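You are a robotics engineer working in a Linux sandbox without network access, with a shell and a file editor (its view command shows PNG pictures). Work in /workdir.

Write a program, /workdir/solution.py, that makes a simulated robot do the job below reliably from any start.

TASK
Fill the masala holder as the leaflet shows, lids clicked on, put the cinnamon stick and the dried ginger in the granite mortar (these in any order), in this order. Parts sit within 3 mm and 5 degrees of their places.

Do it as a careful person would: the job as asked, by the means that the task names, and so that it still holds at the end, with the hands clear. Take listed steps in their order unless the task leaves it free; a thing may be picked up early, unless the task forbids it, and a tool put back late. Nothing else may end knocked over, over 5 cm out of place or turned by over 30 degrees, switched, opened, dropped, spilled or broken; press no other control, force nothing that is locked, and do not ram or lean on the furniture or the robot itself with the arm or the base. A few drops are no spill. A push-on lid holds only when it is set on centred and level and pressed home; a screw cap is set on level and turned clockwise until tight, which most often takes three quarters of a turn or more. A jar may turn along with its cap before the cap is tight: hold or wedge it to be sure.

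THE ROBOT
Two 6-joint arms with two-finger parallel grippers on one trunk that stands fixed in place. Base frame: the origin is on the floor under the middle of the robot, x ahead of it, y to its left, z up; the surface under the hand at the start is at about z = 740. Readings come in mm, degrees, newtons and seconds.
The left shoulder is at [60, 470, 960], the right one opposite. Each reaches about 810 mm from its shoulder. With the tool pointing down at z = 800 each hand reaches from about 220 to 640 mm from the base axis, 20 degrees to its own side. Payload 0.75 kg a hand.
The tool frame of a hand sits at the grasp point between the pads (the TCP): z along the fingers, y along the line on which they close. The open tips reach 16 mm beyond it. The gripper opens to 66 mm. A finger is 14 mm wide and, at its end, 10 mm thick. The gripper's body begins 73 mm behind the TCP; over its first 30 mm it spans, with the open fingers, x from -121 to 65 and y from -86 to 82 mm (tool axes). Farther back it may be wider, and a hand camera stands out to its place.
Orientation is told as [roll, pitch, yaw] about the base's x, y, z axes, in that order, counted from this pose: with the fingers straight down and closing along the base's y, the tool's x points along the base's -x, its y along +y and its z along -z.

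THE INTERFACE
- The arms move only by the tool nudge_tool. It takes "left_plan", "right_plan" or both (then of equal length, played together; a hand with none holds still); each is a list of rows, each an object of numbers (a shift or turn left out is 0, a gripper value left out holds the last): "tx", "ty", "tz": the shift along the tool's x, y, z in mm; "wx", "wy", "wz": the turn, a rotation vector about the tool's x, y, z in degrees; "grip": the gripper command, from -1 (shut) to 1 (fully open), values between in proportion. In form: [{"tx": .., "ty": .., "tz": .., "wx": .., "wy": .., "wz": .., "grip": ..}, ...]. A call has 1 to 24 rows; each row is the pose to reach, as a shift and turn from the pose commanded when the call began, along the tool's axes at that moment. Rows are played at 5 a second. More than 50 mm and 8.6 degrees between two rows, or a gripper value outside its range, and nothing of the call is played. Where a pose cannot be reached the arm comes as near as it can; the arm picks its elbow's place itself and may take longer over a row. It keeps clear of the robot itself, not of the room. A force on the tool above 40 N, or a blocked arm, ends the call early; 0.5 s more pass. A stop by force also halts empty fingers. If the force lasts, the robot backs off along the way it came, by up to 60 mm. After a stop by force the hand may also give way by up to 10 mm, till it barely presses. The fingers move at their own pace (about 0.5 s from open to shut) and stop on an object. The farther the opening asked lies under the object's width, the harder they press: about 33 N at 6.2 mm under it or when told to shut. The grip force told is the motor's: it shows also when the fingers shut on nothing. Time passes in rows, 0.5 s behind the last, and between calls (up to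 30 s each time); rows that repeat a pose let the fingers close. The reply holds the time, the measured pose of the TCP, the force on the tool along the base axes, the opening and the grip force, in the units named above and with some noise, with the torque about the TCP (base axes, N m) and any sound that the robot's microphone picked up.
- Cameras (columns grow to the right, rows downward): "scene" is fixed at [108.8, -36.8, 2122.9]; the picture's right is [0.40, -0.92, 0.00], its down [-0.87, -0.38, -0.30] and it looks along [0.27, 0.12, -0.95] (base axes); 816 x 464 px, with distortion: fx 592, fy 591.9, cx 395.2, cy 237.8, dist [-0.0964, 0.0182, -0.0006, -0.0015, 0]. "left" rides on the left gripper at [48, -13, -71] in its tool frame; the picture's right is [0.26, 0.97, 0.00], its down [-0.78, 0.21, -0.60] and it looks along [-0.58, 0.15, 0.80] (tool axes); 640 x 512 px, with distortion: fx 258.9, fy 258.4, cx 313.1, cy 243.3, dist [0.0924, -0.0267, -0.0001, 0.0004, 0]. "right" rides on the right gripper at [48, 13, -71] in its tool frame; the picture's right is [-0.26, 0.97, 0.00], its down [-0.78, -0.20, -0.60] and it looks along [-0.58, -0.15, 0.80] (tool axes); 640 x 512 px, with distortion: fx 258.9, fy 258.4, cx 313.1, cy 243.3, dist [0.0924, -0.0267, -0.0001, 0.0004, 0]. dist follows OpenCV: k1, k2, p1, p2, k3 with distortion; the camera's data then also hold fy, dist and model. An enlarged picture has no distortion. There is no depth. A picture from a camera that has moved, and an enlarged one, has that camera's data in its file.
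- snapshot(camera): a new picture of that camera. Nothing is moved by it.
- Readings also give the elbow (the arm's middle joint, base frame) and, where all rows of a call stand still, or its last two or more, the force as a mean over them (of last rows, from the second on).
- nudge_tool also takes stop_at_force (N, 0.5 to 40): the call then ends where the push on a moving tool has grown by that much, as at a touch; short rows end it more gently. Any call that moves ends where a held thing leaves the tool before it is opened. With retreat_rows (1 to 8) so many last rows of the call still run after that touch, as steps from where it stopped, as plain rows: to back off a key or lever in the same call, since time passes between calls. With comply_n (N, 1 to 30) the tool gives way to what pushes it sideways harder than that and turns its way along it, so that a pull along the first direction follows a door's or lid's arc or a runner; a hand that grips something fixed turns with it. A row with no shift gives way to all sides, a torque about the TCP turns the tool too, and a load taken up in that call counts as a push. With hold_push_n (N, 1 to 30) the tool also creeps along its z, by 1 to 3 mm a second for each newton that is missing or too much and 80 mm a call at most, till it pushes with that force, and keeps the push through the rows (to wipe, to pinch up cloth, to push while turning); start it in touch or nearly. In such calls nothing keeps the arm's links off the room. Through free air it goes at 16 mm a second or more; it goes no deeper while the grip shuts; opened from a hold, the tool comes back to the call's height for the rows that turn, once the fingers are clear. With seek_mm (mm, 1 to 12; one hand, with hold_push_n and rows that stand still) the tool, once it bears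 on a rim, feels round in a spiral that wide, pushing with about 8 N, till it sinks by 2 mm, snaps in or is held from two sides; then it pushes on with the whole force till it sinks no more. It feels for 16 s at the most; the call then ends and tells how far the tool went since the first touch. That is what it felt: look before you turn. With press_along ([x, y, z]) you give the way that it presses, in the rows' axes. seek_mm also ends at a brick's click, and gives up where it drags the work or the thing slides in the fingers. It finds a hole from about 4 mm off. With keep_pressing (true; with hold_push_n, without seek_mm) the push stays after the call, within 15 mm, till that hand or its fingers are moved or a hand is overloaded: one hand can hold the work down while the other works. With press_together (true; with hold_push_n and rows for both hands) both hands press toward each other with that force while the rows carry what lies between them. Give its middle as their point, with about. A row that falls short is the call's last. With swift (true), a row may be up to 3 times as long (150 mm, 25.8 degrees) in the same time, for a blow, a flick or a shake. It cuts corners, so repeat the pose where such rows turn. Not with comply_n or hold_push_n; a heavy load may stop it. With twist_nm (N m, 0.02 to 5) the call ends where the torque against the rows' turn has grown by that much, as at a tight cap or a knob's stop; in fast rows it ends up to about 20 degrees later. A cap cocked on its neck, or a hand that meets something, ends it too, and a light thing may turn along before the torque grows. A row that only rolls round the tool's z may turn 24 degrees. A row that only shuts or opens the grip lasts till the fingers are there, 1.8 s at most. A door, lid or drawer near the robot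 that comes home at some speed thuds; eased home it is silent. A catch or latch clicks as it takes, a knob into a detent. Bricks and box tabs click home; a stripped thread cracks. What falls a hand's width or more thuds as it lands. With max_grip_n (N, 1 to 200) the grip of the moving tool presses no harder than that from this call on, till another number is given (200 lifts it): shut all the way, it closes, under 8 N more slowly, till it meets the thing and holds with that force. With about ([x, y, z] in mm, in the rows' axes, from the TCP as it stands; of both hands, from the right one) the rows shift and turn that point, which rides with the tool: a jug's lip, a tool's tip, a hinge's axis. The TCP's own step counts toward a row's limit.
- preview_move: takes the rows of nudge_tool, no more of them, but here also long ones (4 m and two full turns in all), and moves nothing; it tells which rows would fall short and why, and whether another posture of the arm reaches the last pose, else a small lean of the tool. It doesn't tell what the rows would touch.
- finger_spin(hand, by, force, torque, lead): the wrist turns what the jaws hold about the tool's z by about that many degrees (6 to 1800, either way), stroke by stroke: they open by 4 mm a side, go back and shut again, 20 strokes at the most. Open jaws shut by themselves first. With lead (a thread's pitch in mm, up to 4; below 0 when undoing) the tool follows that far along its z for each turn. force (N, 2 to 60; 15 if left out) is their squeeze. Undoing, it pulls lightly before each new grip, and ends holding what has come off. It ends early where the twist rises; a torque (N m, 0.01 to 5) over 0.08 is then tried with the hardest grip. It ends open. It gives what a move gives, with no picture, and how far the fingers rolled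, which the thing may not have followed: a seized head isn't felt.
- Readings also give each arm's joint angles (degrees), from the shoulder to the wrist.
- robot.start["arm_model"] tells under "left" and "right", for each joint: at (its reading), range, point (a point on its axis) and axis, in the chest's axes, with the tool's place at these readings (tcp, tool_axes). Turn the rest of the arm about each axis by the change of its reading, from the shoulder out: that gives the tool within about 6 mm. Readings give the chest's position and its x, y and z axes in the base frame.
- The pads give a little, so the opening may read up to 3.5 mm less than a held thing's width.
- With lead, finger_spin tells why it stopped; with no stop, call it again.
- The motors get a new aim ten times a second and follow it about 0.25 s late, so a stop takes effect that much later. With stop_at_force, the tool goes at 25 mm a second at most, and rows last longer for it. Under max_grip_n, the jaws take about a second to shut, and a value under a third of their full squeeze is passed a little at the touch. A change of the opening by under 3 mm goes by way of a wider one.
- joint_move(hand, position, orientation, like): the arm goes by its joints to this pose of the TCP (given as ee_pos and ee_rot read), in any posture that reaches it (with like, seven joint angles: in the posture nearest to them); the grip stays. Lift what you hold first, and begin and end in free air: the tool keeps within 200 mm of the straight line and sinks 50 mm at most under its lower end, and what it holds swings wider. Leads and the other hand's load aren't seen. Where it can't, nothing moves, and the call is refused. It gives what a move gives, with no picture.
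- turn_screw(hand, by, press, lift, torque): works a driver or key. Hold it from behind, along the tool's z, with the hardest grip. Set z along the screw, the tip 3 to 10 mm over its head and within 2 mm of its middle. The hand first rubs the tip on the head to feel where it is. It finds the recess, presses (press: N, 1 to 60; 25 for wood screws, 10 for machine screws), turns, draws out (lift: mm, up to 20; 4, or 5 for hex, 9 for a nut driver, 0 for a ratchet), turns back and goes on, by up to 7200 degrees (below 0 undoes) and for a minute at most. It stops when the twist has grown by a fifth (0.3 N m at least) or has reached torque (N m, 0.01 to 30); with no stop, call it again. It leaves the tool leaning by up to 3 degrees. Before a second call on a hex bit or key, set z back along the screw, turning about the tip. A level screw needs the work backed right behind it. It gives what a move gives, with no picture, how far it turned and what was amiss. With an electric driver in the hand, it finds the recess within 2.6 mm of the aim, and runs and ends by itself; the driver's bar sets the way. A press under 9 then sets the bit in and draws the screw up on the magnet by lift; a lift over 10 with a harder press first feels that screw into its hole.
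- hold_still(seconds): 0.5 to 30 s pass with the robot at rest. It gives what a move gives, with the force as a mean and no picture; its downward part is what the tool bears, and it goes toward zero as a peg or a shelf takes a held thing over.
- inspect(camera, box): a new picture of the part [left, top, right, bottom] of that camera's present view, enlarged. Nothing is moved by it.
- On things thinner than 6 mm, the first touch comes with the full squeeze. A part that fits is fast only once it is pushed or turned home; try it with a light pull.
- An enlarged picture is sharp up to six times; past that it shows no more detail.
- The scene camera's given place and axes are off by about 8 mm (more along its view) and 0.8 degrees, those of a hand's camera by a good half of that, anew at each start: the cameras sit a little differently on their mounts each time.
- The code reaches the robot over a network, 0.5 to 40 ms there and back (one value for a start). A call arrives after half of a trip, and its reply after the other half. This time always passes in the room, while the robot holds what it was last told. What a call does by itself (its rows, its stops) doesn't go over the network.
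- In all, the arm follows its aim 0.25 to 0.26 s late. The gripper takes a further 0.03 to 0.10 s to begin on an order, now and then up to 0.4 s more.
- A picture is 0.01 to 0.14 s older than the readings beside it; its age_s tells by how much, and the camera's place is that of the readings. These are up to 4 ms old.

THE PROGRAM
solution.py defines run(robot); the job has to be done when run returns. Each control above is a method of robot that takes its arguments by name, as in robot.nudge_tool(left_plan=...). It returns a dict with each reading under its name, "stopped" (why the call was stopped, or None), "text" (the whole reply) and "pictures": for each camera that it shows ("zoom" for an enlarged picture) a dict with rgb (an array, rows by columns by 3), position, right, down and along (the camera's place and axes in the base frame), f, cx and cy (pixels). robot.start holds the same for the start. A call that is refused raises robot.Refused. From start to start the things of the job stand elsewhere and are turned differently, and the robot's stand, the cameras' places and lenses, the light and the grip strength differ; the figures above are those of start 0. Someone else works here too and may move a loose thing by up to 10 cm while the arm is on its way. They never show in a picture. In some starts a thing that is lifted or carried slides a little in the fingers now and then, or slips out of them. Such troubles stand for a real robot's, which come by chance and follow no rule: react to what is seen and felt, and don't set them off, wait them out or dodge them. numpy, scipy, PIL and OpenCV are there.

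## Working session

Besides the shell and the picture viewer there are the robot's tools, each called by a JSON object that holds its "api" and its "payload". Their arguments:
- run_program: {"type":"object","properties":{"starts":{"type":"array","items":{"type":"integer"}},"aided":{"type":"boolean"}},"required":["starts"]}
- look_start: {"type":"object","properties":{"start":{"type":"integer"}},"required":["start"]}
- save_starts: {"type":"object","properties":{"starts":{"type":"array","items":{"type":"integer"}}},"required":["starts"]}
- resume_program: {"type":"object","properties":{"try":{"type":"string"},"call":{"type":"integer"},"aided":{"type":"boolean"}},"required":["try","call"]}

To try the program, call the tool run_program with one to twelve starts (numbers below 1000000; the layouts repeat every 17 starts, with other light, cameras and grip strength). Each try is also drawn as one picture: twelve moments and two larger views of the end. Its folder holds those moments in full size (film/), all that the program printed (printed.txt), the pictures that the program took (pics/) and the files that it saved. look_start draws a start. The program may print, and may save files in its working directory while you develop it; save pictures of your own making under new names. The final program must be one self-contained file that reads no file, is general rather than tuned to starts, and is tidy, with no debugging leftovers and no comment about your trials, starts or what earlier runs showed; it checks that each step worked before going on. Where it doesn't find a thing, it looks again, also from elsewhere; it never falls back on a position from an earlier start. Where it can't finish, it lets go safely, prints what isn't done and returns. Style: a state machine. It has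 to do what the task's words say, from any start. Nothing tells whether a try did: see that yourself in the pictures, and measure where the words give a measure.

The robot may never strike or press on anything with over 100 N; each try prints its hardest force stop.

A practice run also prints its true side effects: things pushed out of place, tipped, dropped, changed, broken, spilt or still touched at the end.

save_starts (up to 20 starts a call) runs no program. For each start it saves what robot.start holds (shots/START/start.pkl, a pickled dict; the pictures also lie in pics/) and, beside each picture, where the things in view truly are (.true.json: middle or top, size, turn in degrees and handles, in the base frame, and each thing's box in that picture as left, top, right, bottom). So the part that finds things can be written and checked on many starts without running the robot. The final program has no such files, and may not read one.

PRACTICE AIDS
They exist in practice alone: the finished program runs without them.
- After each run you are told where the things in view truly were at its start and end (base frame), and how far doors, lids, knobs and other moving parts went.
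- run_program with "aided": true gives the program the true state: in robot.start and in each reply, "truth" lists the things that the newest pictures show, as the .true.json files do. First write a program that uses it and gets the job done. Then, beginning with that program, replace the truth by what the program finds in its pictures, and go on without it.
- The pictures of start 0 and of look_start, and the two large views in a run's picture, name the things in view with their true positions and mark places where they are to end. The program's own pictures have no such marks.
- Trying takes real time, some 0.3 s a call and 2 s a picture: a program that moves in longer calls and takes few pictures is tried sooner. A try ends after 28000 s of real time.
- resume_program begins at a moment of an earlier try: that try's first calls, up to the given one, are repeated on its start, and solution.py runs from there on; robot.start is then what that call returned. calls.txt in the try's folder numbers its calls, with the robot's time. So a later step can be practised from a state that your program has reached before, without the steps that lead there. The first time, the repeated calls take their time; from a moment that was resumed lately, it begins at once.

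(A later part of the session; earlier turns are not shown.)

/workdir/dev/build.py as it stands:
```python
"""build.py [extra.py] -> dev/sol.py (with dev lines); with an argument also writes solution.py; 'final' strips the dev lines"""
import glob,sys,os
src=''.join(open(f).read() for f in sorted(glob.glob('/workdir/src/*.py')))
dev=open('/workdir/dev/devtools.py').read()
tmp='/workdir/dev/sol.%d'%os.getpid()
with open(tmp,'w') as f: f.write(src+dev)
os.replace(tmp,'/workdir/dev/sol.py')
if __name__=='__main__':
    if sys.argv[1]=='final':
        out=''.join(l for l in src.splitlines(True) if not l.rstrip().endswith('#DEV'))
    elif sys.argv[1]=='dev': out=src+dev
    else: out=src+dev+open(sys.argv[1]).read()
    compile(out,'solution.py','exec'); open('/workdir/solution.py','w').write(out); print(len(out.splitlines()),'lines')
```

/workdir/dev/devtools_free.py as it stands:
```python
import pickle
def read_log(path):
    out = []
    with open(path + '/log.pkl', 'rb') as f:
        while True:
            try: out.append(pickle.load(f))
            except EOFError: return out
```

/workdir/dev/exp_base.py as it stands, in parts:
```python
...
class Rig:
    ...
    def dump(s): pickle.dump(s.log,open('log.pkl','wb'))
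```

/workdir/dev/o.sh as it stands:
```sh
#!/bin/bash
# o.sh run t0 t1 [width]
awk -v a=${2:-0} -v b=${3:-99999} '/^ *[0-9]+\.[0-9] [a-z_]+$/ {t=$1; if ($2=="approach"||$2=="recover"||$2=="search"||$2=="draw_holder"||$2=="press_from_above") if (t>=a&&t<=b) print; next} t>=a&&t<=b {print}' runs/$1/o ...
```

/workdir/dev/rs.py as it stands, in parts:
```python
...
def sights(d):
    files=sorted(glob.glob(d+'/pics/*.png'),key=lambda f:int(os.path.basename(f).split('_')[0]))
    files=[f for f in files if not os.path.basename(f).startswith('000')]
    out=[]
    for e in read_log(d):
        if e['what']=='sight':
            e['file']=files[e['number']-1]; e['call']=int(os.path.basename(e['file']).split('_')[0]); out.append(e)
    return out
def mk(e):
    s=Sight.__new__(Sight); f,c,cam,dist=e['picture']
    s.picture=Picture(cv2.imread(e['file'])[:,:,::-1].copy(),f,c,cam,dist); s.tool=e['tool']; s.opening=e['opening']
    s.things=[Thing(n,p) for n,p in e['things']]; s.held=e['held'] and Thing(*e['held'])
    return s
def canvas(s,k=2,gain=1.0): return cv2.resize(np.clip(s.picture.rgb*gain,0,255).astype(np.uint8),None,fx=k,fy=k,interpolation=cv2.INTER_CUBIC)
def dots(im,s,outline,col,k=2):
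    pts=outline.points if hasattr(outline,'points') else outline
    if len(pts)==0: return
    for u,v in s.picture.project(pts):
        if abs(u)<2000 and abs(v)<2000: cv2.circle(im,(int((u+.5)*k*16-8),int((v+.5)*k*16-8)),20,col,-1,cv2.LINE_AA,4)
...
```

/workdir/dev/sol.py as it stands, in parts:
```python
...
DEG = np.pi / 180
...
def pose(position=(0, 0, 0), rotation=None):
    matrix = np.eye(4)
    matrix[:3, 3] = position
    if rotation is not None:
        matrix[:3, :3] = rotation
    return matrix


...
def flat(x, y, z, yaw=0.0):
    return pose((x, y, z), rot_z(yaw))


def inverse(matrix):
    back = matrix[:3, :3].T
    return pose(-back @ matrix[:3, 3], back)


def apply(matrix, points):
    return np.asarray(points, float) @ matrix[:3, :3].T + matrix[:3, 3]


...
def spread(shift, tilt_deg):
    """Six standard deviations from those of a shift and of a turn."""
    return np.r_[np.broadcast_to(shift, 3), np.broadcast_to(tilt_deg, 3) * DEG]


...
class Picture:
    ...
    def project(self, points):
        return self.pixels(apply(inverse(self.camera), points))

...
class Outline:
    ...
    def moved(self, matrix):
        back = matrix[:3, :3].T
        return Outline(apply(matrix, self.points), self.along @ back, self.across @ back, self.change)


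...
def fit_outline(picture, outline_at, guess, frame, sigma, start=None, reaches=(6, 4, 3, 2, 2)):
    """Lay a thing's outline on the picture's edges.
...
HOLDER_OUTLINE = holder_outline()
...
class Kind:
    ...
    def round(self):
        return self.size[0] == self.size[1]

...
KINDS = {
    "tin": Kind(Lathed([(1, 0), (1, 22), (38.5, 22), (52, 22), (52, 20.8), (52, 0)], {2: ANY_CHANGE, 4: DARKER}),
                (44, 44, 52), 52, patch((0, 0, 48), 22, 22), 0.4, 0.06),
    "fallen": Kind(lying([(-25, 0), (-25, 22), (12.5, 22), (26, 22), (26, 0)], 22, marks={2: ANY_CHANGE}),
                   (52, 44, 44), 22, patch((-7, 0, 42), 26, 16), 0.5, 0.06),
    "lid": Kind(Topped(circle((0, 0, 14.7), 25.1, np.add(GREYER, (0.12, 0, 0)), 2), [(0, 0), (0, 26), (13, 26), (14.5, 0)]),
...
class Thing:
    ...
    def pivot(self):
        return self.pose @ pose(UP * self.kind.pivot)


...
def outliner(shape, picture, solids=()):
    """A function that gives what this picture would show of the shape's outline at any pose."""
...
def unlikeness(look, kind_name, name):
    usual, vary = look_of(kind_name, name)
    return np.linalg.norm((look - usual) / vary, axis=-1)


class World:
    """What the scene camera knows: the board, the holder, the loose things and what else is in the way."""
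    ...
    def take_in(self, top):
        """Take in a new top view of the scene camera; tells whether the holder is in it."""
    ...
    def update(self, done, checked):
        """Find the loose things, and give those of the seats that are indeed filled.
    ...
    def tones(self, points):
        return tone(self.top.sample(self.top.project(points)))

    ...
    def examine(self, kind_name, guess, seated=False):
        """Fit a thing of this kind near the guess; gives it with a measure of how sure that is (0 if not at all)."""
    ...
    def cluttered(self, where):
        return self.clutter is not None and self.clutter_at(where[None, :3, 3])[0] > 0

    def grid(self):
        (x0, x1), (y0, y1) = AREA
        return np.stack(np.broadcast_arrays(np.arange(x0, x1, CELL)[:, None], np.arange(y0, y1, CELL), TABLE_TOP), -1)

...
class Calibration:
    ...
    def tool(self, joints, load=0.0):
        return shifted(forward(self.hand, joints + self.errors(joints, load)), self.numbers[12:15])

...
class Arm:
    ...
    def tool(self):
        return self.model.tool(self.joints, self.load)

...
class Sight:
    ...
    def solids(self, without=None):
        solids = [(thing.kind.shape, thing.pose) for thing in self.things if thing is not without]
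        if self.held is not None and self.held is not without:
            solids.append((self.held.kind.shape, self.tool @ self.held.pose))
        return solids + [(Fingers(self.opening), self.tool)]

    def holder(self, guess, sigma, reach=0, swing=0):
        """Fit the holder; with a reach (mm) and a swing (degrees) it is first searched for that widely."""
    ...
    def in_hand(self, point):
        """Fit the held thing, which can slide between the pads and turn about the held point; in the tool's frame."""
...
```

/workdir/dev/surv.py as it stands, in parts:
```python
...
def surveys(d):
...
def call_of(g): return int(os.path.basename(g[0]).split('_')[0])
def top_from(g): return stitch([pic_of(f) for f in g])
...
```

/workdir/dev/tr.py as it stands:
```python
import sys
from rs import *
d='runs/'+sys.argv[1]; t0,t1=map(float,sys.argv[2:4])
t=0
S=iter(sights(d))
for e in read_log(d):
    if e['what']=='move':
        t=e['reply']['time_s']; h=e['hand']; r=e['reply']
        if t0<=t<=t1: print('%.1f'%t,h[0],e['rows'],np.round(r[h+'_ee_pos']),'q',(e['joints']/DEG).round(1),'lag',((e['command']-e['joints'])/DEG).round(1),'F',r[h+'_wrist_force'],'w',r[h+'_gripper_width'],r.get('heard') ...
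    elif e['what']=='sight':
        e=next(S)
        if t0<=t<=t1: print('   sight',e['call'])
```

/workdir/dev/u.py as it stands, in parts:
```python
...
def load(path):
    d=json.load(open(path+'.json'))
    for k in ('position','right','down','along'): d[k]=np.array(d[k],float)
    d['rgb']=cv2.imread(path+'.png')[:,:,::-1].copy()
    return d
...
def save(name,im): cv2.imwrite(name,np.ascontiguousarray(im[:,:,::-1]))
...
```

```bash
cd /workdir; cat src/10_picture.py; cat dev/surv.py dev/rs.py dev/sh.py
```

```text
# ---------------------------------------------------------------- pictures and outline fitting

BINS = 12
ANY_WEIGHTS = np.array([0.35, 1, 1], np.float32)


class Picture:
    """A picture with its lens, its camera's pose and maps of its edges."""

    def __init__(self, rgb, focal, centre, camera, distortion=None):
        self.rgb, self.camera = rgb, camera
        self.focal, self.centre = np.asarray(focal, float), np.asarray(centre, float)
        self.distortion = np.zeros(5) if distortion is None else np.asarray(distortion, float)
        self.smooth = cv2.GaussianBlur(rgb.astype(np.float32), (0, 0), 0.7)
        self.maps = {}

    @classmethod
    def of(cls, data):
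        left, _, right = np.linalg.svd(np.stack([data["right"], data["down"], data["along"]], 1))
        return cls(data["rgb"], (data["f"], data.get("fy") or data["f"]), (data["cx"], data["cy"]),
                   pose(data["position"], left @ right), data.get("dist"))

    def halved(self):
        rgb = cv2.resize(self.rgb, None, fx=0.5, fy=0.5, interpolation=cv2.INTER_AREA)
        return Picture(rgb, self.focal / 2, self.centre / 2 - 0.25, self.camera, self.distortion)

    def pixels(self, points):
        """Project points that are given in the camera's frame."""
        depth = np.maximum(points[..., 2], 1e-3)
        x, y = points[..., 0] / depth, points[..., 1] / depth
        k1, k2, p1, p2, _ = self.distortion
        r2 = np.minimum(x * x + y * y, 2.8)
        gain = 1 + k1 * r2 + k2 * r2 * r2
        bent = [x * gain + 2 * p1 * x * y + p2 * (r2 + 2 * x * x), y * gain + p1 * (r2 + 2 * y * y) + 2 * p2 * x * y]
        return np.stack(bent, -1) * self.focal + self.centre

    def project(self, points):
        return self.pixels(apply(inverse(self.camera), points))

    def ground(self, pixel, height):
        """The point at this height that an undistorted pixel shows."""
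        ray = self.camera[:3, :3] @ np.r_[(np.asarray(pixel) - self.centre) / self.focal, 1]
        return self.camera[:3, 3] + ray * (height - self.camera[2, 3]) / ray[2]

    def inside(self, pixels, margin=4):
        return ((pixels > margin) & (pixels < np.array(self.rgb.shape[1::-1]) - 1 - margin)).all(-1)

    def sample(self, pixels):
        table = np.atleast_2d(pixels.reshape(-1, pixels.shape[-2], 2)).astype(np.float32)
        found = cv2.remap(self.smooth, table, None, cv2.INTER_LINEAR, borderMode=cv2.BORDER_REPLICATE)
        return found.reshape(*pixels.shape[:-1], 3)

    def edge_maps(self, shrink):
        """For each direction, how clearly an edge of that direction runs through each cell (0..255)."""
        if shrink not in self.maps:
            rows, columns = self.rgb.shape[0] // shrink, self.rgb.shape[1] // shrink
            small = cv2.resize(self.smooth[:rows * shrink, :columns * shrink], (columns, rows), interpolation=cv2.INTER_AREA)
            tones = tone(small) * ANY_WEIGHTS
            dx, dy = (cv2.Sobel(tones, cv2.CV_32F, *order, scale=0.25) for order in ((1, 0), (0, 1)))
            xx, yy, xy = (cv2.transform(a * b, np.ones((1, 3))) for a, b in ((dx, dx), (dy, dy), (dx, dy)))
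            total = xx + yy + 1e-9
            strength = total / (total + 0.09 ** 2)
            maps = []
            for angle in np.arange(BINS) * 2 * np.pi / BINS:
                match = ((xx - yy) * np.float32(np.cos(angle)) + xy * np.float32(2 * np.sin(angle))) / total
                maps.append((255 * strength * np.clip(3 * match - 1.8, 0, 1)).astype(np.uint8))
            self.maps[shrink] = np.stack(maps)
        return self.maps[shrink]


def tone(rgb):
    """Log brightness and two log colour ratios: a change of light moves only the first."""
    red, green, blue = np.moveaxis(np.log(np.asarray(rgb, np.float32) + 12), -1, 0)
    return np.stack([(red + green + blue) / 3, 2 * (red - green), 2 * (green - blue)], -1)


@dataclass
class Outline:
    """Points on a thing's edges, the direction across each edge, and the change of tone along that."""
    points: np.ndarray
    along: np.ndarray
    across: np.ndarray
    change: np.ndarray

    def __add__(self, other):
        return joined([self, other])

    def __getitem__(self, chosen):
        return Outline(*(part[chosen] for part in vars(self).values()))

    def moved(self, matrix):
        back = matrix[:3, :3].T
        return Outline(apply(matrix, self.points), self.along @ back, self.across @ back, self.change)


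def joined(outlines):
    return Outline(*(np.concatenate(parts) for parts in zip(*(vars(outline).values() for outline in outlines))))


ANY_CHANGE, DARKER, GREYER = (0, 0, 0), (-1, 0, 0), (0, -0.45, -0.9)


def make_outline(points, along, across, change):
    return Outline(points, *(unit(np.asarray(part, float)) + 0 * points for part in (along, across, change)))


def circle(centre, radius, change=ANY_CHANGE, spacing=3.0):
    angles = np.linspace(0, 2 * np.pi, int(2 * np.pi * radius / spacing), endpoint=False)
    out = np.stack([np.cos(angles), np.sin(angles), 0 * angles], 1)
    return make_outline(np.asarray(centre) + radius * out, np.cross(UP, out), -out, change)


def line(first, last, across, change=ANY_CHANGE, spacing=3.0):
    first, last = np.asarray(first, float), np.asarray(last, float)
    count = max(1, round(np.linalg.norm(last - first) / spacing))
    parts = (np.arange(count)[:, None] + 0.5) / count
    return make_outline(first + parts * (last - first), last - first, across, change)


def rectangle(centre, length, width, change=ANY_CHANGE, spacing=3.0, corner=1.0):
    sides = []
    for out, half, half_side in (((1, 0, 0), length / 2, width / 2), ((0, 1, 0), width / 2, length / 2)):
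        for sign in (1, -1):
            middle, side = centre + sign * half * np.array(out), np.cross(UP, out) * (half_side - corner)
            sides.append(line(middle - side, middle + side, -sign * np.array(out), change, spacing))
    return joined(sides)


def draw(picture, outline):
    """Pixels and pixel normals of an outline that is given in the camera's frame."""
    pixels = picture.pixels(outline.points)
    tangent = picture.pixels(outline.points + 0.2 * outline.along) - pixels
    normals = unit(tangent[:, ::-1] * [-1, 1])
    inward = picture.pixels(outline.points + 0.2 * outline.across) - pixels
    return pixels, normals * np.where((normals * inward).sum(1) < 0, -1, 1)[:, None]


def direction_bins(normals):
    return np.round(np.arctan2(normals[:, 1], normals[:, 0]) / np.pi * BINS).astype(int) % BINS


def edge_scores(picture, outline, shifts, shrink):
    """How well an outline (camera frame) lies on edges after each of these shifts (0..1)."""
    maps = picture.edge_maps(shrink)
    bins = direction_bins(draw(picture, outline)[1])
    cells = np.floor((picture.pixels(outline.points + shifts[:, None]) + 0.5) / shrink).astype(int)
    cells = np.clip(cells, 0, np.array(maps.shape[:0:-1]) - 1)
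    return maps[bins, cells[..., 1], cells[..., 0]].mean(1) / 255


def nearest_edges(picture, pixels, normals, change, reach):
    """The offset along each normal to the best edge within reach, and whether there is one."""
    offsets = np.arange(-reach - 2, reach + 3.0)
    path = pixels[:, None] + offsets[None, :, None] * normals[:, None]
    aside = 1.4 * normals[:, None, ::-1] * [-1, 1]
    profile = picture.sample(np.stack([path - aside, path, path + aside])).mean(0)
    tones, brightness = tone(profile), profile.mean(-1) + 12
    tones[..., 0] = brightness / brightness.mean(1, keepdims=True)
    slope = tones[:, 2:] - tones[:, :-2]
    height = np.where(change.any(1)[:, None], (slope * change[:, None]).sum(-1), np.linalg.norm(slope * ANY_WEIGHTS, axis=-1))
    middle = height[:, 1:-1]
    contrast = np.maximum(middle, 0) * (middle >= height[:, 2:]) * (middle > height[:, :-2])
    contrast *= np.minimum(1, brightness[:, 2:-2] / 110)
    best = (contrast / (contrast + 0.15) * np.exp(-0.5 * (offsets[2:-2] / reach) ** 2)).argmax(1)
    rows = np.arange(len(best))
    before, top, after = (height[rows, best + k] for k in range(3))
    fine = np.clip(0.5 * (before - after) / (before - 2 * top + after - 1e-9), -0.5, 0.5)
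    return best - reach + fine, contrast[rows, best]


@dataclass
class Fit:
    """Of an outline's visible points, count lie on an edge; support is their share, strength weighs it by contrast.

    weakest is the share among the edges of the direction that fits worst: a straight edge alone gives none.
    """
    pose: np.ndarray
    visible: int = 0
    count: int = 0
    support: float = 0.0
    strength: float = 0.0
    weakest: float = 0.0


def fit_outline(picture, outline_at, guess, frame, sigma, start=None, reaches=(6, 4, 3, 2, 2)):
    """Lay a thing's outline on the picture's edges.

    outline_at(pose) gives the visible outline in the world. The thing moves from the guess by a
    step along and about the frame's axes, which is expected to be as large as sigma.
    """
    to_camera = inverse(picture.camera) @ frame
    from_frame = inverse(frame) @ guess
    six = np.zeros(6) if start is None else np.array(start, float)
    prior = np.diag(1 / np.asarray(sigma) ** 2)
    for index, reach in enumerate(reaches):
        if index % 3 == 0:
            local = outline_at(frame @ step(six) @ from_frame).moved(inverse(frame @ step(six)))
        seen = local.moved(to_camera @ step(six))
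        visible = picture.inside(picture.pixels(seen.points)) & (seen.points[:, 2] > 15)
        if visible.sum() < 8:
            return Fit(guess)
        seen, drawn_at = seen[visible], six
        pixels, normals = draw(picture, seen)
        offsets, contrast = nearest_edges(picture, pixels, normals, seen.change, reach)
        clear = np.clip(contrast / 0.04 - 0.5, 0, 1)
        nudged = picture.pixels(seen.points + 0.01 * to_camera[:3, :3].T[:, None])
        by_shift = ((nudged - pixels) * normals).sum(-1).T / 0.01
        slopes = np.c_[by_shift, np.cross(local.points[visible] @ turn(six[3:]).T, by_shift)]
        for _ in range(4):
            miss = offsets - slopes @ (six - drawn_at)
            weights = clear / (1 + (miss / (0.4 * reach)) ** 2) ** 2
            information = slopes.T @ (slopes * weights[:, None])
            six = six + np.linalg.solve(information + prior, slopes.T @ (weights * miss) - prior @ six)
    on_edge = clear * (np.abs(miss) < 1.2)
    shares = np.linalg.solve(normals.T @ normals + 1e-6 * np.eye(2), normals.T @ (normals * on_edge[:, None]))
    return Fit(frame @ step(six) @ from_frame, len(on_edge), int(on_edge.sum()), on_edge.mean(),
               (on_edge * contrast / (contrast + 0.15)).mean(), np.linalg.eigvals(shares).real.min())


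def search_outline(picture, outline_at, guess, frame, sigma, ranges, shrink=2, tries=3):
    """Try a grid of steps (one range for each of the six), then fit from the best few of them."""
    shifts = np.array(list(itertools.product(*ranges[:3])), float)
    to_camera = inverse(picture.camera)
    from_frame = inverse(frame) @ guess
    steps, scores = [], []
    for swing in itertools.product(*ranges[3:]):
        outline = outline_at(frame @ pose(rotation=turn(swing)) @ from_frame).moved(to_camera)
        outline = outline[picture.inside(picture.pixels(outline.points))]
        if len(outline.points) >= 8:
            outline = outline[::1 + len(outline.points) // 110]
            scores.append(edge_scores(picture, outline, shifts @ (to_camera @ frame)[:3, :3].T, shrink))
            steps.append(np.c_[shifts, np.tile(swing, (len(shifts), 1))])
    best = Fit(guess)
    if steps:
        steps = np.vstack(steps)
        scores = np.concatenate(scores) - 0.004 * ((steps / sigma) ** 2).sum(1)
        for _ in range(tries):
            start = steps[scores.argmax()]
            fit = fit_outline(picture, outline_at, guess, frame, sigma, start, (2 * shrink, shrink + 1, 3, 2, 2))
            best = max(best, fit, key=lambda each: each.strength)
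            scores[np.linalg.norm((steps - start) / spread(3.5, 7), axis=1) < 1] = -1
    return best

"""top views of a run's surveys"""
import build
from sol import *
from u import *
import glob,os,json
def pic_of(f):
    j=json.load(open(f[:-4]+'.json')); j['rgb']=cv2.imread(f)[:,:,::-1].copy(); return Picture.of(j)
def surveys(d):
    files=sorted(glob.glob(d+'/pics/*zoom*.png'),key=lambda f:int(os.path.basename(f).split('_')[0]))
    groups=[]; last=-5
    for f in files:
        c=int(os.path.basename(f).split('_')[0])
        if c!=last+1: groups.append([])
        groups[-1].append(f); last=c
    n=len(groups[0]); out=[]
    for g in groups: out+=[g[i:i+n] for i in range(0,len(g),n)]
    return out
def call_of(g): return int(os.path.basename(g[0]).split('_')[0])
def top_from(g): return stitch([pic_of(f) for f in g])
def mark(im,top,pts,col):
    for u,v in top.project(pts): cv2.circle(im,(int(u*16),int(v*16)),12,col,-1,cv2.LINE_AA,4)
"""replay sights of a run"""
import build
from sol import *
from u import *
import glob,os,pickle
from devtools_free import read_log
class FA: pass
def sights(d):
    files=sorted(glob.glob(d+'/pics/*.png'),key=lambda f:int(os.path.basename(f).split('_')[0]))
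    files=[f for f in files if not os.path.basename(f).startswith('000')]
    out=[]
    for e in read_log(d):
        if e['what']=='sight':
            e['file']=files[e['number']-1]; e['call']=int(os.path.basename(e['file']).split('_')[0]); out.append(e)
    return out
def mk(e):
    s=Sight.__new__(Sight); f,c,cam,dist=e['picture']
    s.picture=Picture(cv2.imread(e['file'])[:,:,::-1].copy(),f,c,cam,dist); s.tool=e['tool']; s.opening=e['opening']
    s.things=[Thing(n,p) for n,p in e['things']]; s.held=e['held'] and Thing(*e['held'])
    return s
def canvas(s,k=2,gain=1.0): return cv2.resize(np.clip(s.picture.rgb*gain,0,255).astype(np.uint8),None,fx=k,fy=k,interpolation=cv2.INTER_CUBIC)
def dots(im,s,outline,col,k=2):
    pts=outline.points if hasattr(outline,'points') else outline
    if len(pts)==0: return
    for u,v in s.picture.project(pts):
        if abs(u)<2000 and abs(v)<2000: cv2.circle(im,(int((u+.5)*k*16-8),int((v+.5)*k*16-8)),20,col,-1,cv2.LINE_AA,4)
def text(im,t): cv2.putText(im,t,(6,24),0,0.7,(255,255,0),2)
"""sh.py run ncols scale call.. : overlay of what the program believed"""
import sys
from rs import *
d='runs/'+sys.argv[1]; S={e['call']:e for e in sights(d)}
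ims=[]
for c in sys.argv[4:]:
    c=int(c)
    if c in S:
        s=mk(S[c]); im=canvas(s,2,1.2)
        if s.held: dots(im,s,outliner(s.held.kind.shape,s.picture,s.solids(s.held)[-1:])(s.tool@s.held.pose),(255,0,0))
        for t in s.things: dots(im,s,outliner(t.kind.shape,s.picture,s.solids(t))(t.pose),(0,255,0))
    else:
        im=cv2.imread(glob.glob(f'{d}/pics/{c:03d}_*.png')[0])[:,:,::-1]; im=cv2.resize(im,(1280,int(1280*im.shape[0]/im.shape[1])))
    text(im,str(c)); k=float(sys.argv[3])/2
    ims.append(cv2.resize(im[:800],None,fx=k,fy=k,interpolation=cv2.INTER_AREA))
save('/tmp/m.png',grid(ims,int(sys.argv[2])))
```

```bash
cd /workdir; cat > /tmp/s41.py <<'EOF'
from surv import *
import sol
d='runs/017_start41'
G=surveys(d); print([call_of(g) for g in G])
W=World(); ims=[]
for g in G[:6]:
    top=top_from(g); W.take_in(top); W.update([],set()) if not ims else None
    th,sure=W.examine('tin',flat(699,-174,740))
    kind=KINDS['tin']; outline_at=outliner(kind.shape,W.top)
    fit=fit_outline(W.top,outline_at,th.pose,th.pivot(),spread((3,3,0.01),0.001),reaches=(3,2,2))
    face=W.tones(apply(th.pose,kind.face)); look=np.r_[np.median(face,0)-W.teak,face[:,0].std()]
    print(call_of(g),th.name,th.pose[:3,3].round(1),'sure %.2f support %.2f weak %.2f'%(sure,fit.support,fit.weakest),look.round(2),'unlike %.2f'%unlikeness(look,'tin','tea'),'clutter',W.cluttered(th.pose))
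    u,v=W.top.project(np.array([699,-174,770.])).astype(int)
    im=cv2.resize(W.top.rgb[v-90:v+90,u-110:u+110],None,fx=2,fy=2,interpolation=cv2.INTER_CUBIC); ims.append(im)
save('/tmp/m.png',grid(ims,3))
EOF
./py /tmp/s41.py; ls runs/017_start41 runs/017_start41/film | head -40
```

```text
[9, 70, 161, 200, 229, 266, 276, 305, 333, 362, 390, 419, 447]
9 tea [ 699.2 -173.9  740. ] sure 0.63 support 0.80 weak 0.71 [-0.89 -0.14 -0.3   0.11] unlike 1.78 clutter True
70 tea [ 699.2 -173.9  740. ] sure 0.63 support 0.80 weak 0.70 [-0.9  -0.15 -0.31  0.11] unlike 1.79 clutter True
161 tea [ 699.2 -173.9  740. ] sure 0.63 support 0.81 weak 0.71 [-0.89 -0.14 -0.29  0.11] unlike 1.80 clutter True
200 tea [ 699.2 -173.9  740. ] sure 0.62 support 0.80 weak 0.69 [-0.89 -0.13 -0.29  0.11] unlike 1.87 clutter True
229 tea [ 699.2 -173.9  740. ] sure 0.61 support 0.80 weak 0.69 [-0.89 -0.14 -0.29  0.11] unlike 1.86 clutter True
266 tea [ 699.2 -173.9  740. ] sure 0.62 support 0.80 weak 0.69 [-0.89 -0.13 -0.28  0.11] unlike 1.83 clutter True
runs/017_start41:
calls.txt
film
film.png
log.pkl
out.txt
pics
printed.txt
solution.py

runs/017_start41/film:
00_0s.png
01_27s.png
02_54s.png
03_82s.png
04_115s.png
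05_151s.png
06_190s.png
07_242s.png
08_302s.png
09_382s.png
10_480s.png
11_588s.png
```

View /tmp/m.png

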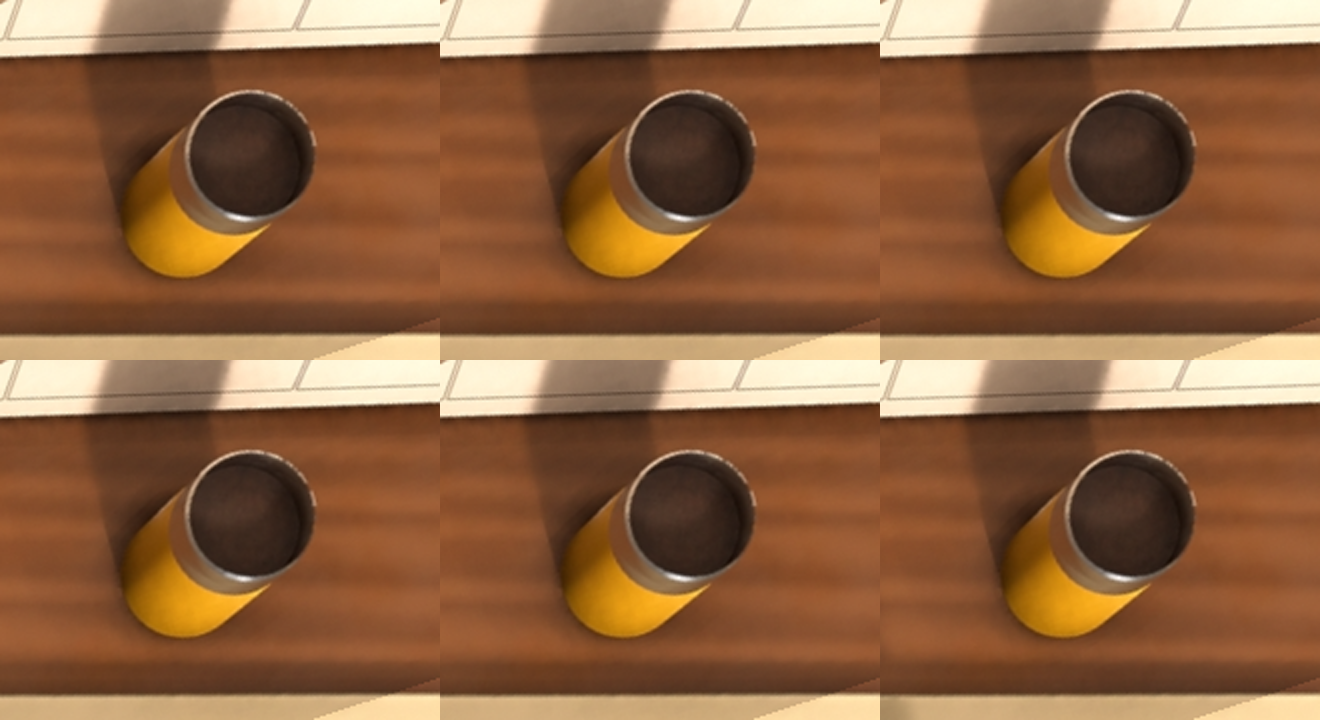

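```bash
cd /workdir; dev/o.sh 017_start41 140 320 200 | grep -v feel; ./py dev/tr.py 017_start41 145 175 | cut -c1-200
```

```text
 cardamom right to cardamom tin in its well tilt 35 effort 4.0
 145.5 approach
 found [-5.47 0.17 -1.46] lean 0.4 (0.0) yaw 0.0 support 0.68 0.64 100
 found [ 0.09 -0.08 0.16] lean 0.8 (0.4) yaw 0.0 support 0.70 0.64 111
 at [1.85 1.21 1.71] dz -2.4 q2 62.8 q5 35.2
 width 43.1 28.0
 wider 7.5 0.64 92 from 0.48 77
 in hand [ 5.7 1.47 0.05 0.46 -1.17 0.15] support 0.64 92 width 43.1
 holder [-4.28 -1.81 -0.01 -0.44 0.06 0.01] support 0.77 102
 trimmed [-0.9 -0.8 17.1] 0.9 [-2.1, -2.0, 0.6] []
 entered [ 0.4 1.3 11.3] 0.5 [-3.8, -3.8, 6.0] []
 check [1.67 1.77 1.35] lean 4.5 yaw 129.1 support 0.27 46 holder 0.18 22 []
 54 holder [475.07 -79.79] -88.7 mor(468,-345,746/0) clo(639,45,746/0) pep(358,321,746/0) lid(654,327,745/8) lid(719,172,740/0) lid(479,323,746/0) lid(427,237,746/0) pes(560,-365,746/0) sco(329,-28
 clove left to clove tin in its well tilt 42 effort 6.2
 207.8 approach
 found [ 0.14 -5.04 -0.16] lean 0.6 (0.0) yaw -0.0 support 0.83 0.80 130
 found [0.19 0.34 0.56] lean 0.8 (0.6) yaw -0.0 support 0.84 0.82 141
 at [ 1.2 -0.28 0.25] dz -1.0 q2 66.2 q5 29.6
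 width 42.8 27.8
 wider 7.5 0.89 81 from 0.25 36
 in hand [ 2.68 -2.36 4.43 -0.35 0.37 -0.12] support 0.89 81 width 42.8
 holder [ 0.87 -0.75 3.05 -0.53 0.12 -0.05] support 0.98 292
 trimmed [ 0.2 -0.6 14.6] 1.1 [-1.1, 0.1, 0.8] []
 entered [0.6 0.3 5.2] 1.2 [-0.9, 0.3, 2.2] []
 down [1.4 0.2 1.8] 0.6 [-4.1, 3.3, 0.9] []
 check [ 0.08 1.51 -1.26] lean 0.4 yaw 16.9 support 0.69 112 holder 0.97 271 []
 68 holder [475.07 -79.79] -88.7 mor(468,-345,746/0) pep(358,321,746/0) lid(654,327,745/8) lid(719,172,740/0) lid(479,323,746/0) lid(427,237,746/0) pes(560,-365,746/0) sco(329,-289,746/0) cin(323,-
 pepper left to None tilt 0 effort 4.9
 248.4 approach
 found [ 5.95 -1.71 0.9 ] lean 0.2 (0.0) yaw 0.0 support 0.71 0.64 118
 found [ 0.14 -0.38 0.15] lean 0.3 (0.2) yaw -0.0 support 0.69 0.63 116
 at [-1.03 0.45 0.59] dz -0.6 q2 19.9 q5 35.5
 width 42.8 28.3
 in hand [ 0.46 -2.23 1.18 -0.28 -0.41 -0. ] support 0.94 131 width 42.8
 down [-0.56 1.05 -0.01] [-1.5, 2.2, 3.1]
 81 holder [475.07 -79.79] -88.7 mor(468,-345,746/0) pep(314,-4,746/0) lid(654,327,745/8) lid(719,172,740/0) lid(479,323,746/0) lid(427,237,746/0) pes(560,-365,746/0) sco(329,-289,746/0) cin(323,-9
 pepper right to pepper tin in its well tilt 8 effort 1.3
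 280.1 approach
 found [-2.24 -0.39 0.49] lean 0.4 (0.0) yaw 0.0 support 0.72 0.69 121
 found [-0.38 -0.05 -0.42] lean 0.5 (0.4) yaw 0.0 support 0.72 0.66 121
 at [-0.55 0.87 -0.81] dz 0.9 q2 46.1 q5 53.1
 width 43.2 27.5
 wider 7.5 0.70 100 from 0.27 40
 in hand [ 0.34 2.82 -3.81 -0.2 3.31 -0.01] support 0.70 100 width 43.2
 holder [-3.92 -0.79 -0.06 0.02 -0.15 0.05] support 0.91 159
 trimmed [ 0.5 0.8 20.8] 0.5 [2.1, 0.7, -1.7] []
 entered [ 0.8 -0.4 4.8] 0.6 [0.5, 0.2, 0.4] []
 down [ 1.1 -0.3 -1. ] 0.2 [-3.8, -3.7, 0.6] []
 check [ 0.55 1.07 -1.5 ] lean 0.6 yaw 124.8 support 0.73 123 holder 0.87 153 []
 95 holder [475.07 -79.8 ] -88.7 mor(468,-345,746/0) lid(654,327,745/8) lid(719,172,740/0) lid(479,323,746/0) lid(427,237,746/0) pes(560,-365,746/0) sco(329,-289,746/0) cin(323,-90,746/0) gin(320,-
SETBACK Setback('no way is seen to get the tea tin in its well') 
 318.6 recover
 105 holder [475.07 -79.81] -88.7 mor(468,-345,746/0) lid(654,327,745/8) lid(719,172,740/0) lid(479,323,746/0) lid(427,237,746/0) pes(560,-365,746/0) sco(329,-289,746/0) cin(323,-90,746/0) gin(320,
 318.6 search
145.5 r 14 [ 332. -123.  928.] q [53.9 30.5 72.9 -4.5 92.5  1. ] lag [ 0.1 -2.5  0.2 -0.  -0.4  0. ] F [3.4, 5.0, -0.3] w 66.0  
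151.5 r 15 [348. 154. 827.] q [66.5 57.6 47.8 -6.7 40.3  1.4] lag [ 0.1 -0.4 -0.1  0.1 -0.1  0.1] F [1.1, 2.2, 0.7] w 66.0  
   sight 98
152.7 r 3 [343. 155. 816.] q [66.8 57.9 49.3 -6.6 38.4  2. ] lag [ 0.1 -0.2 -0.3  0.3 -0.2 -0.1] F [0.9, 1.6, 2.5] w 66.0  
   sight 100
154.6 r 7 [341. 156. 772.] q [66.8 62.8 48.  -5.9 35.2  1.8] lag [-0.2 -0.6 -0.5  0.  -0.5 -0.3] F [-2.9, -6.0, 1.9] w 66.0  
155.6 r 2 [342. 156. 772.] q [66.8 62.8 48.1 -6.3 35.1  2.1] lag [-0.  -1.7 -0.4  0.5  0.1 -0.3] F [0.4, 1.5, 0.5] w 66.0  
156.7 r 2 [342. 156. 772.] q [66.8 62.8 48.1 -6.3 35.1  2.1] lag [-0.  -1.7 -0.5  0.4  0.1 -0.4] F [1.5, 2.5, 0.1] w 43.1  
162.1 r 24 [548. -27. 819.] q [43.4 51.  62.4 -7.3 32.2  2.4] lag [-0.1 -0.5 -0.4  0.2  0.3  0. ] F [2.1, 1.2, 0.4] w 43.1  
   sight 106
164.2 r 6 [543. -27. 800.] q [43.8 52.7 62.4 -7.8 31.9  3.5] lag [ 0.1 -0.1 -1.3  0.1  0.2 -0. ] F [-3.3, -2.5, 0.5] w 43.1  
164.9 r 1 [543. -27. 799.] q [43.8 52.8 62.4 -7.8 32.   3.5] lag [ 0.1 -0.2 -1.3  0.2 -0.  -0. ] F [-5.0, -4.5, 0.5] w 43.1  
165.6 r 1 [544. -26. 800.] q [43.8 53.  62.  -7.8 31.9  3.4] lag [ 0.1 -0.4 -0.8  0.3 -0.2 -0. ] F [-3.4, -2.7, 0.7] w 43.1  
166.3 r 1 [544. -25. 800.] q [43.8 53.1 61.9 -7.5 31.9  3.5] lag [ 0.1 -0.5 -0.8  0.2  0.  -0.1] F [-3.0, -3.2, 0.9] w 43.1  
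167.1 r 1 [544. -25. 800.] q [43.8 53.1 61.9 -7.6 31.9  3.7] lag [ 0.1 -0.5 -0.7  0.1  0.4 -0.3] F [-1.3, -1.5, 0.3] w 43.1  
167.8 r 1 [542. -27. 798.] q [43.8 53.1 61.8 -7.8 32.8  3.7] lag [ 0.1 -0.5 -0.7  0.2 -0.1 -0.3] F [-2.1, -2.0, 0.6] w 43.1  
169.3 r 5 [543. -25. 792.] q [43.9 53.9 61.7 -8.1 31.5  4.1] lag [-0.   0.1 -0.5  0.4 -0.1 -0.6] F [-3.8, -3.8, 6.0] w 43.1  
170.1 r 1 [544. -25. 792.] q [43.8 54.  61.4 -7.3 31.8  3.2] lag [ 0.1 -0.  -0.2 -0.5  0.   0.4] F [-3.5, -3.6, 4.6] w 43.1  
170.8 r 1 [544. -25. 792.] q [43.9 54.1 61.3 -7.9 32.   3.8] lag [ 0.  -0.  -0.1 -0.2  0.3 -0.3] F [-2.2, -1.8, 5.2] w 43.1  
171.6 r 1 [544. -25. 792.] q [43.9 54.1 61.3 -8.  32.   4. ] lag [-0.  -0.  -0.1 -0.2  0.7 -0.5] F [1.6, 2.1, 6.9] w 43.1  
172.3 r 1 [544. -25. 792.] q [43.9 54.1 61.2 -8.  32.1  4. ] lag [ 0.  -0.  -0.1 -0.4  0.9 -0.4] F [1.3, 0.7, 7.7] w 43.1  
173.3 r 1 [542. -27. 792.] q [43.9 54.  61.  -7.7 33.3  3.8] lag [ 0.  -0.   0.2 -0.3  0.  -0.3] F [0.0, -0.4, 7.6] w 43.1  
174.0 r 1 [542. -27. 792.] q [43.8 54.  61.  -7.5 33.3  3.6] lag [ 0.1  0.   0.2 -0.2 -0.4 -0. ] F [-0.4, -0.7, 8.1] w 43.1  
174.8 r 1 [543. -26. 792.] q [43.8 54.  61.2 -7.6 32.8  3.9] lag [ 0.1  0.  -0.   0.  -0.  -0.3] F [1.3, 0.6, 9.5] w 43.1  
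```

```bash
cd /workdir; cat > /tmp/v.py <<'EOF'
import sys
from rs import *
d='runs/017_start41'; S={e['call']:e for e in sights(d)}
ims=[]
H=flat(486.63,-78.14,766,-90*DEG)
for c in (100,106):
    s=mk(S[c]); im=canvas(s,2,1.0)
    if s.held:
        dots(im,s,outliner(s.held.kind.shape,s.picture,s.solids(s.held)[-1:])(s.tool@s.held.pose),(255,0,0))
        f=s.in_hand(np.array([0,0,35.])); dots(im,s,outliner(s.held.kind.shape,s.picture,s.solids(s.held)[-1:])(s.tool@f.pose),(0,255,0))
        s.held.pose=f.pose
        h=s.holder(H,spread((3,3,2),(.25,.25,1)),6,2); dots(im,s,HOLDER_OUTLINE.moved(h.pose),(0,255,255))
    else:
        for t in s.things: dots(im,s,outliner(t.kind.shape,s.picture,s.solids(t))(t.pose),(0,255,0))
    dots(im,s,apply(s.tool,np.array([(x,y*s.opening/2,16) for x in (-7,7) for y in (-1,1)])),(255,0,255))
    ims.append(im[100:1000,150:1130])
save('/tmp/m.png',grid(ims,2))
EOF
./py /tmp/v.py
```

```text
(no output)
```

View /tmp/m.png

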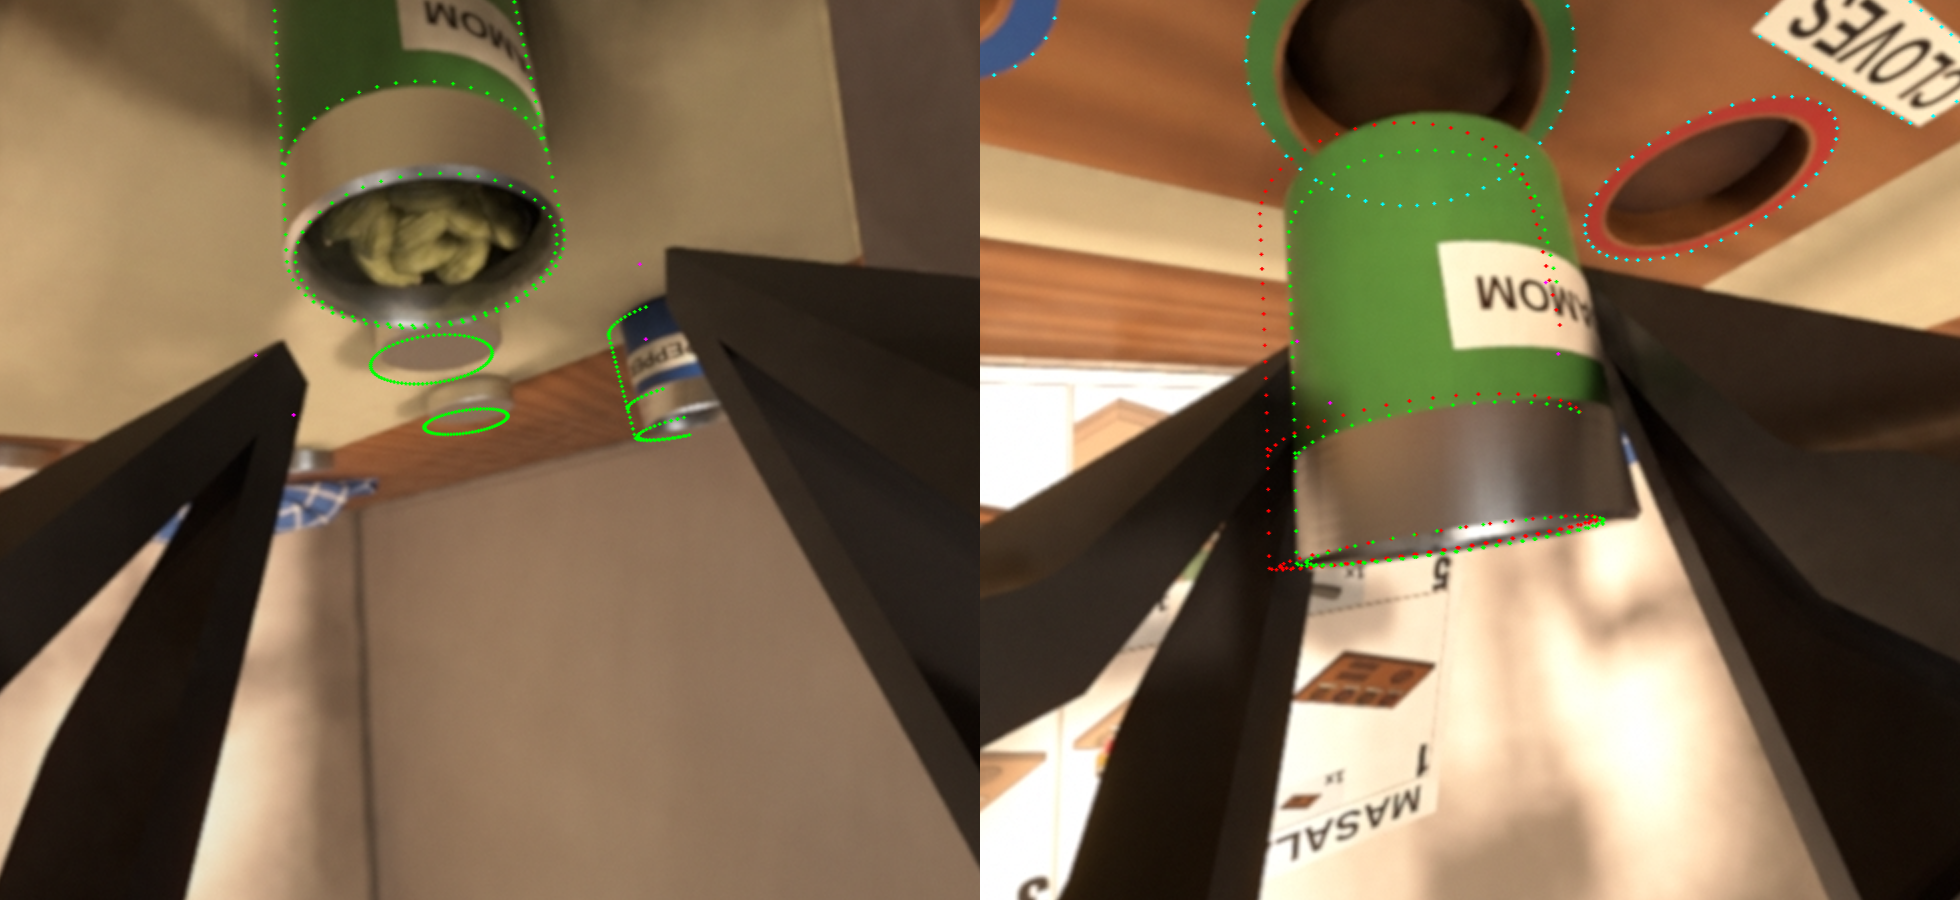

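```bash
cd /workdir; cat dev/devtools*.py | head -70; cat dev/build.py; cat > /tmp/fm.py <<'EOF'
import sys,pickle
from rs import *
out=[]
for d in sorted(glob.glob('runs/01[3-7]_start*')):
    try: S=sights(d)
    except Exception as ex: print(d,ex); continue
    for hand in ('left','right'):
        E=[e for e in S[:16] if e['hand']==hand and e['opening']>65 and e['held'] is None][:7]
        if len(E)<6: continue
        ims=np.array([cv2.imread(e['file'])[:,:,::-1] for e in E])
        j=json.load(open(glob.glob(d+f'/pics/000_{hand}.json')[0])) if glob.glob(d+f'/pics/000_{hand}.json') else None
        later=[e for e in S if e['hand']==hand][7:8]
        if not later: continue
        e=later[0]
        out.append(dict(run=d,hand=hand,mean=ims.mean(0).astype(np.uint8),mx=ims.max(0),lens=e['picture'],mount=inverse(e['tool'])@e['picture'][2],first=inverse(E[0]['tool'])@E[0]['picture'][2],opening=np.mean([e['opening'] for e in E])))
print(len(out)); pickle.dump(out,open('/tmp/fingers.pkl','wb'))
save('/tmp/m.png',grid([cv2.resize(np.clip(o[k]*1.3,0,255).astype(np.uint8),None,fx=1.2,fy=1.2) for o in out[-2:] for k in ('mean','mx')],2))
EOF
./py /tmp/fm.py
```

```text
import pickle as _pickle, time as _time, traceback as _traceback
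np.set_printoptions(precision=2, suppress=True, linewidth=200)
_FILES = {}
def _file(name, mode):
    if name not in _FILES: _FILES[name] = open(name, mode, buffering=0 if 'b' in mode else 1)
    return _FILES[name]
def note(*a): print(*a, file=_file('out.txt', 'w'))
def keep(**k): _pickle.dump(k, _file('log.pkl', 'wb'))
def trace(arm, part, opening):
    keep(what='move', hand=arm.hand, rows=len(part), command=backward(arm.hand, part[-1]), joints=arm.joints, load=arm.load, opening=opening,
         reply={k: v for k, v in arm.reply.items() if k not in ('pictures', 'truth')})
def read_log(path):
    out = []
    with open(path + '/log.pkl', 'rb') as f:
        while True:
            try: out.append(_pickle.load(f))
            except EOFError: return out
_COUNT = [0]
def snap_count(n=1):
    _COUNT[0] += n; return _COUNT[0]
SPY = False
import pickle
def read_log(path):
    out = []
    with open(path + '/log.pkl', 'rb') as f:
        while True:
            try: out.append(pickle.load(f))
            except EOFError: return out
"""build.py [extra.py] -> dev/sol.py (with dev lines); with an argument also writes solution.py; 'final' strips the dev lines"""
import glob,sys,os
src=''.join(open(f).read() for f in sorted(glob.glob('/workdir/src/*.py')))
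dev=open('/workdir/dev/devtools.py').read()
tmp='/workdir/dev/sol.%d'%os.getpid()
with open(tmp,'w') as f: f.write(src+dev)
os.replace(tmp,'/workdir/dev/sol.py')
if __name__=='__main__':
    if sys.argv[1]=='final':
        out=''.join(l for l in src.splitlines(True) if not l.rstrip().endswith('#DEV'))
    elif sys.argv[1]=='dev': out=src+dev
    else: out=src+dev+open(sys.argv[1]).read()
    compile(out,'solution.py','exec'); open('/workdir/solution.py','w').write(out); print(len(out.splitlines()),'lines')
36
```

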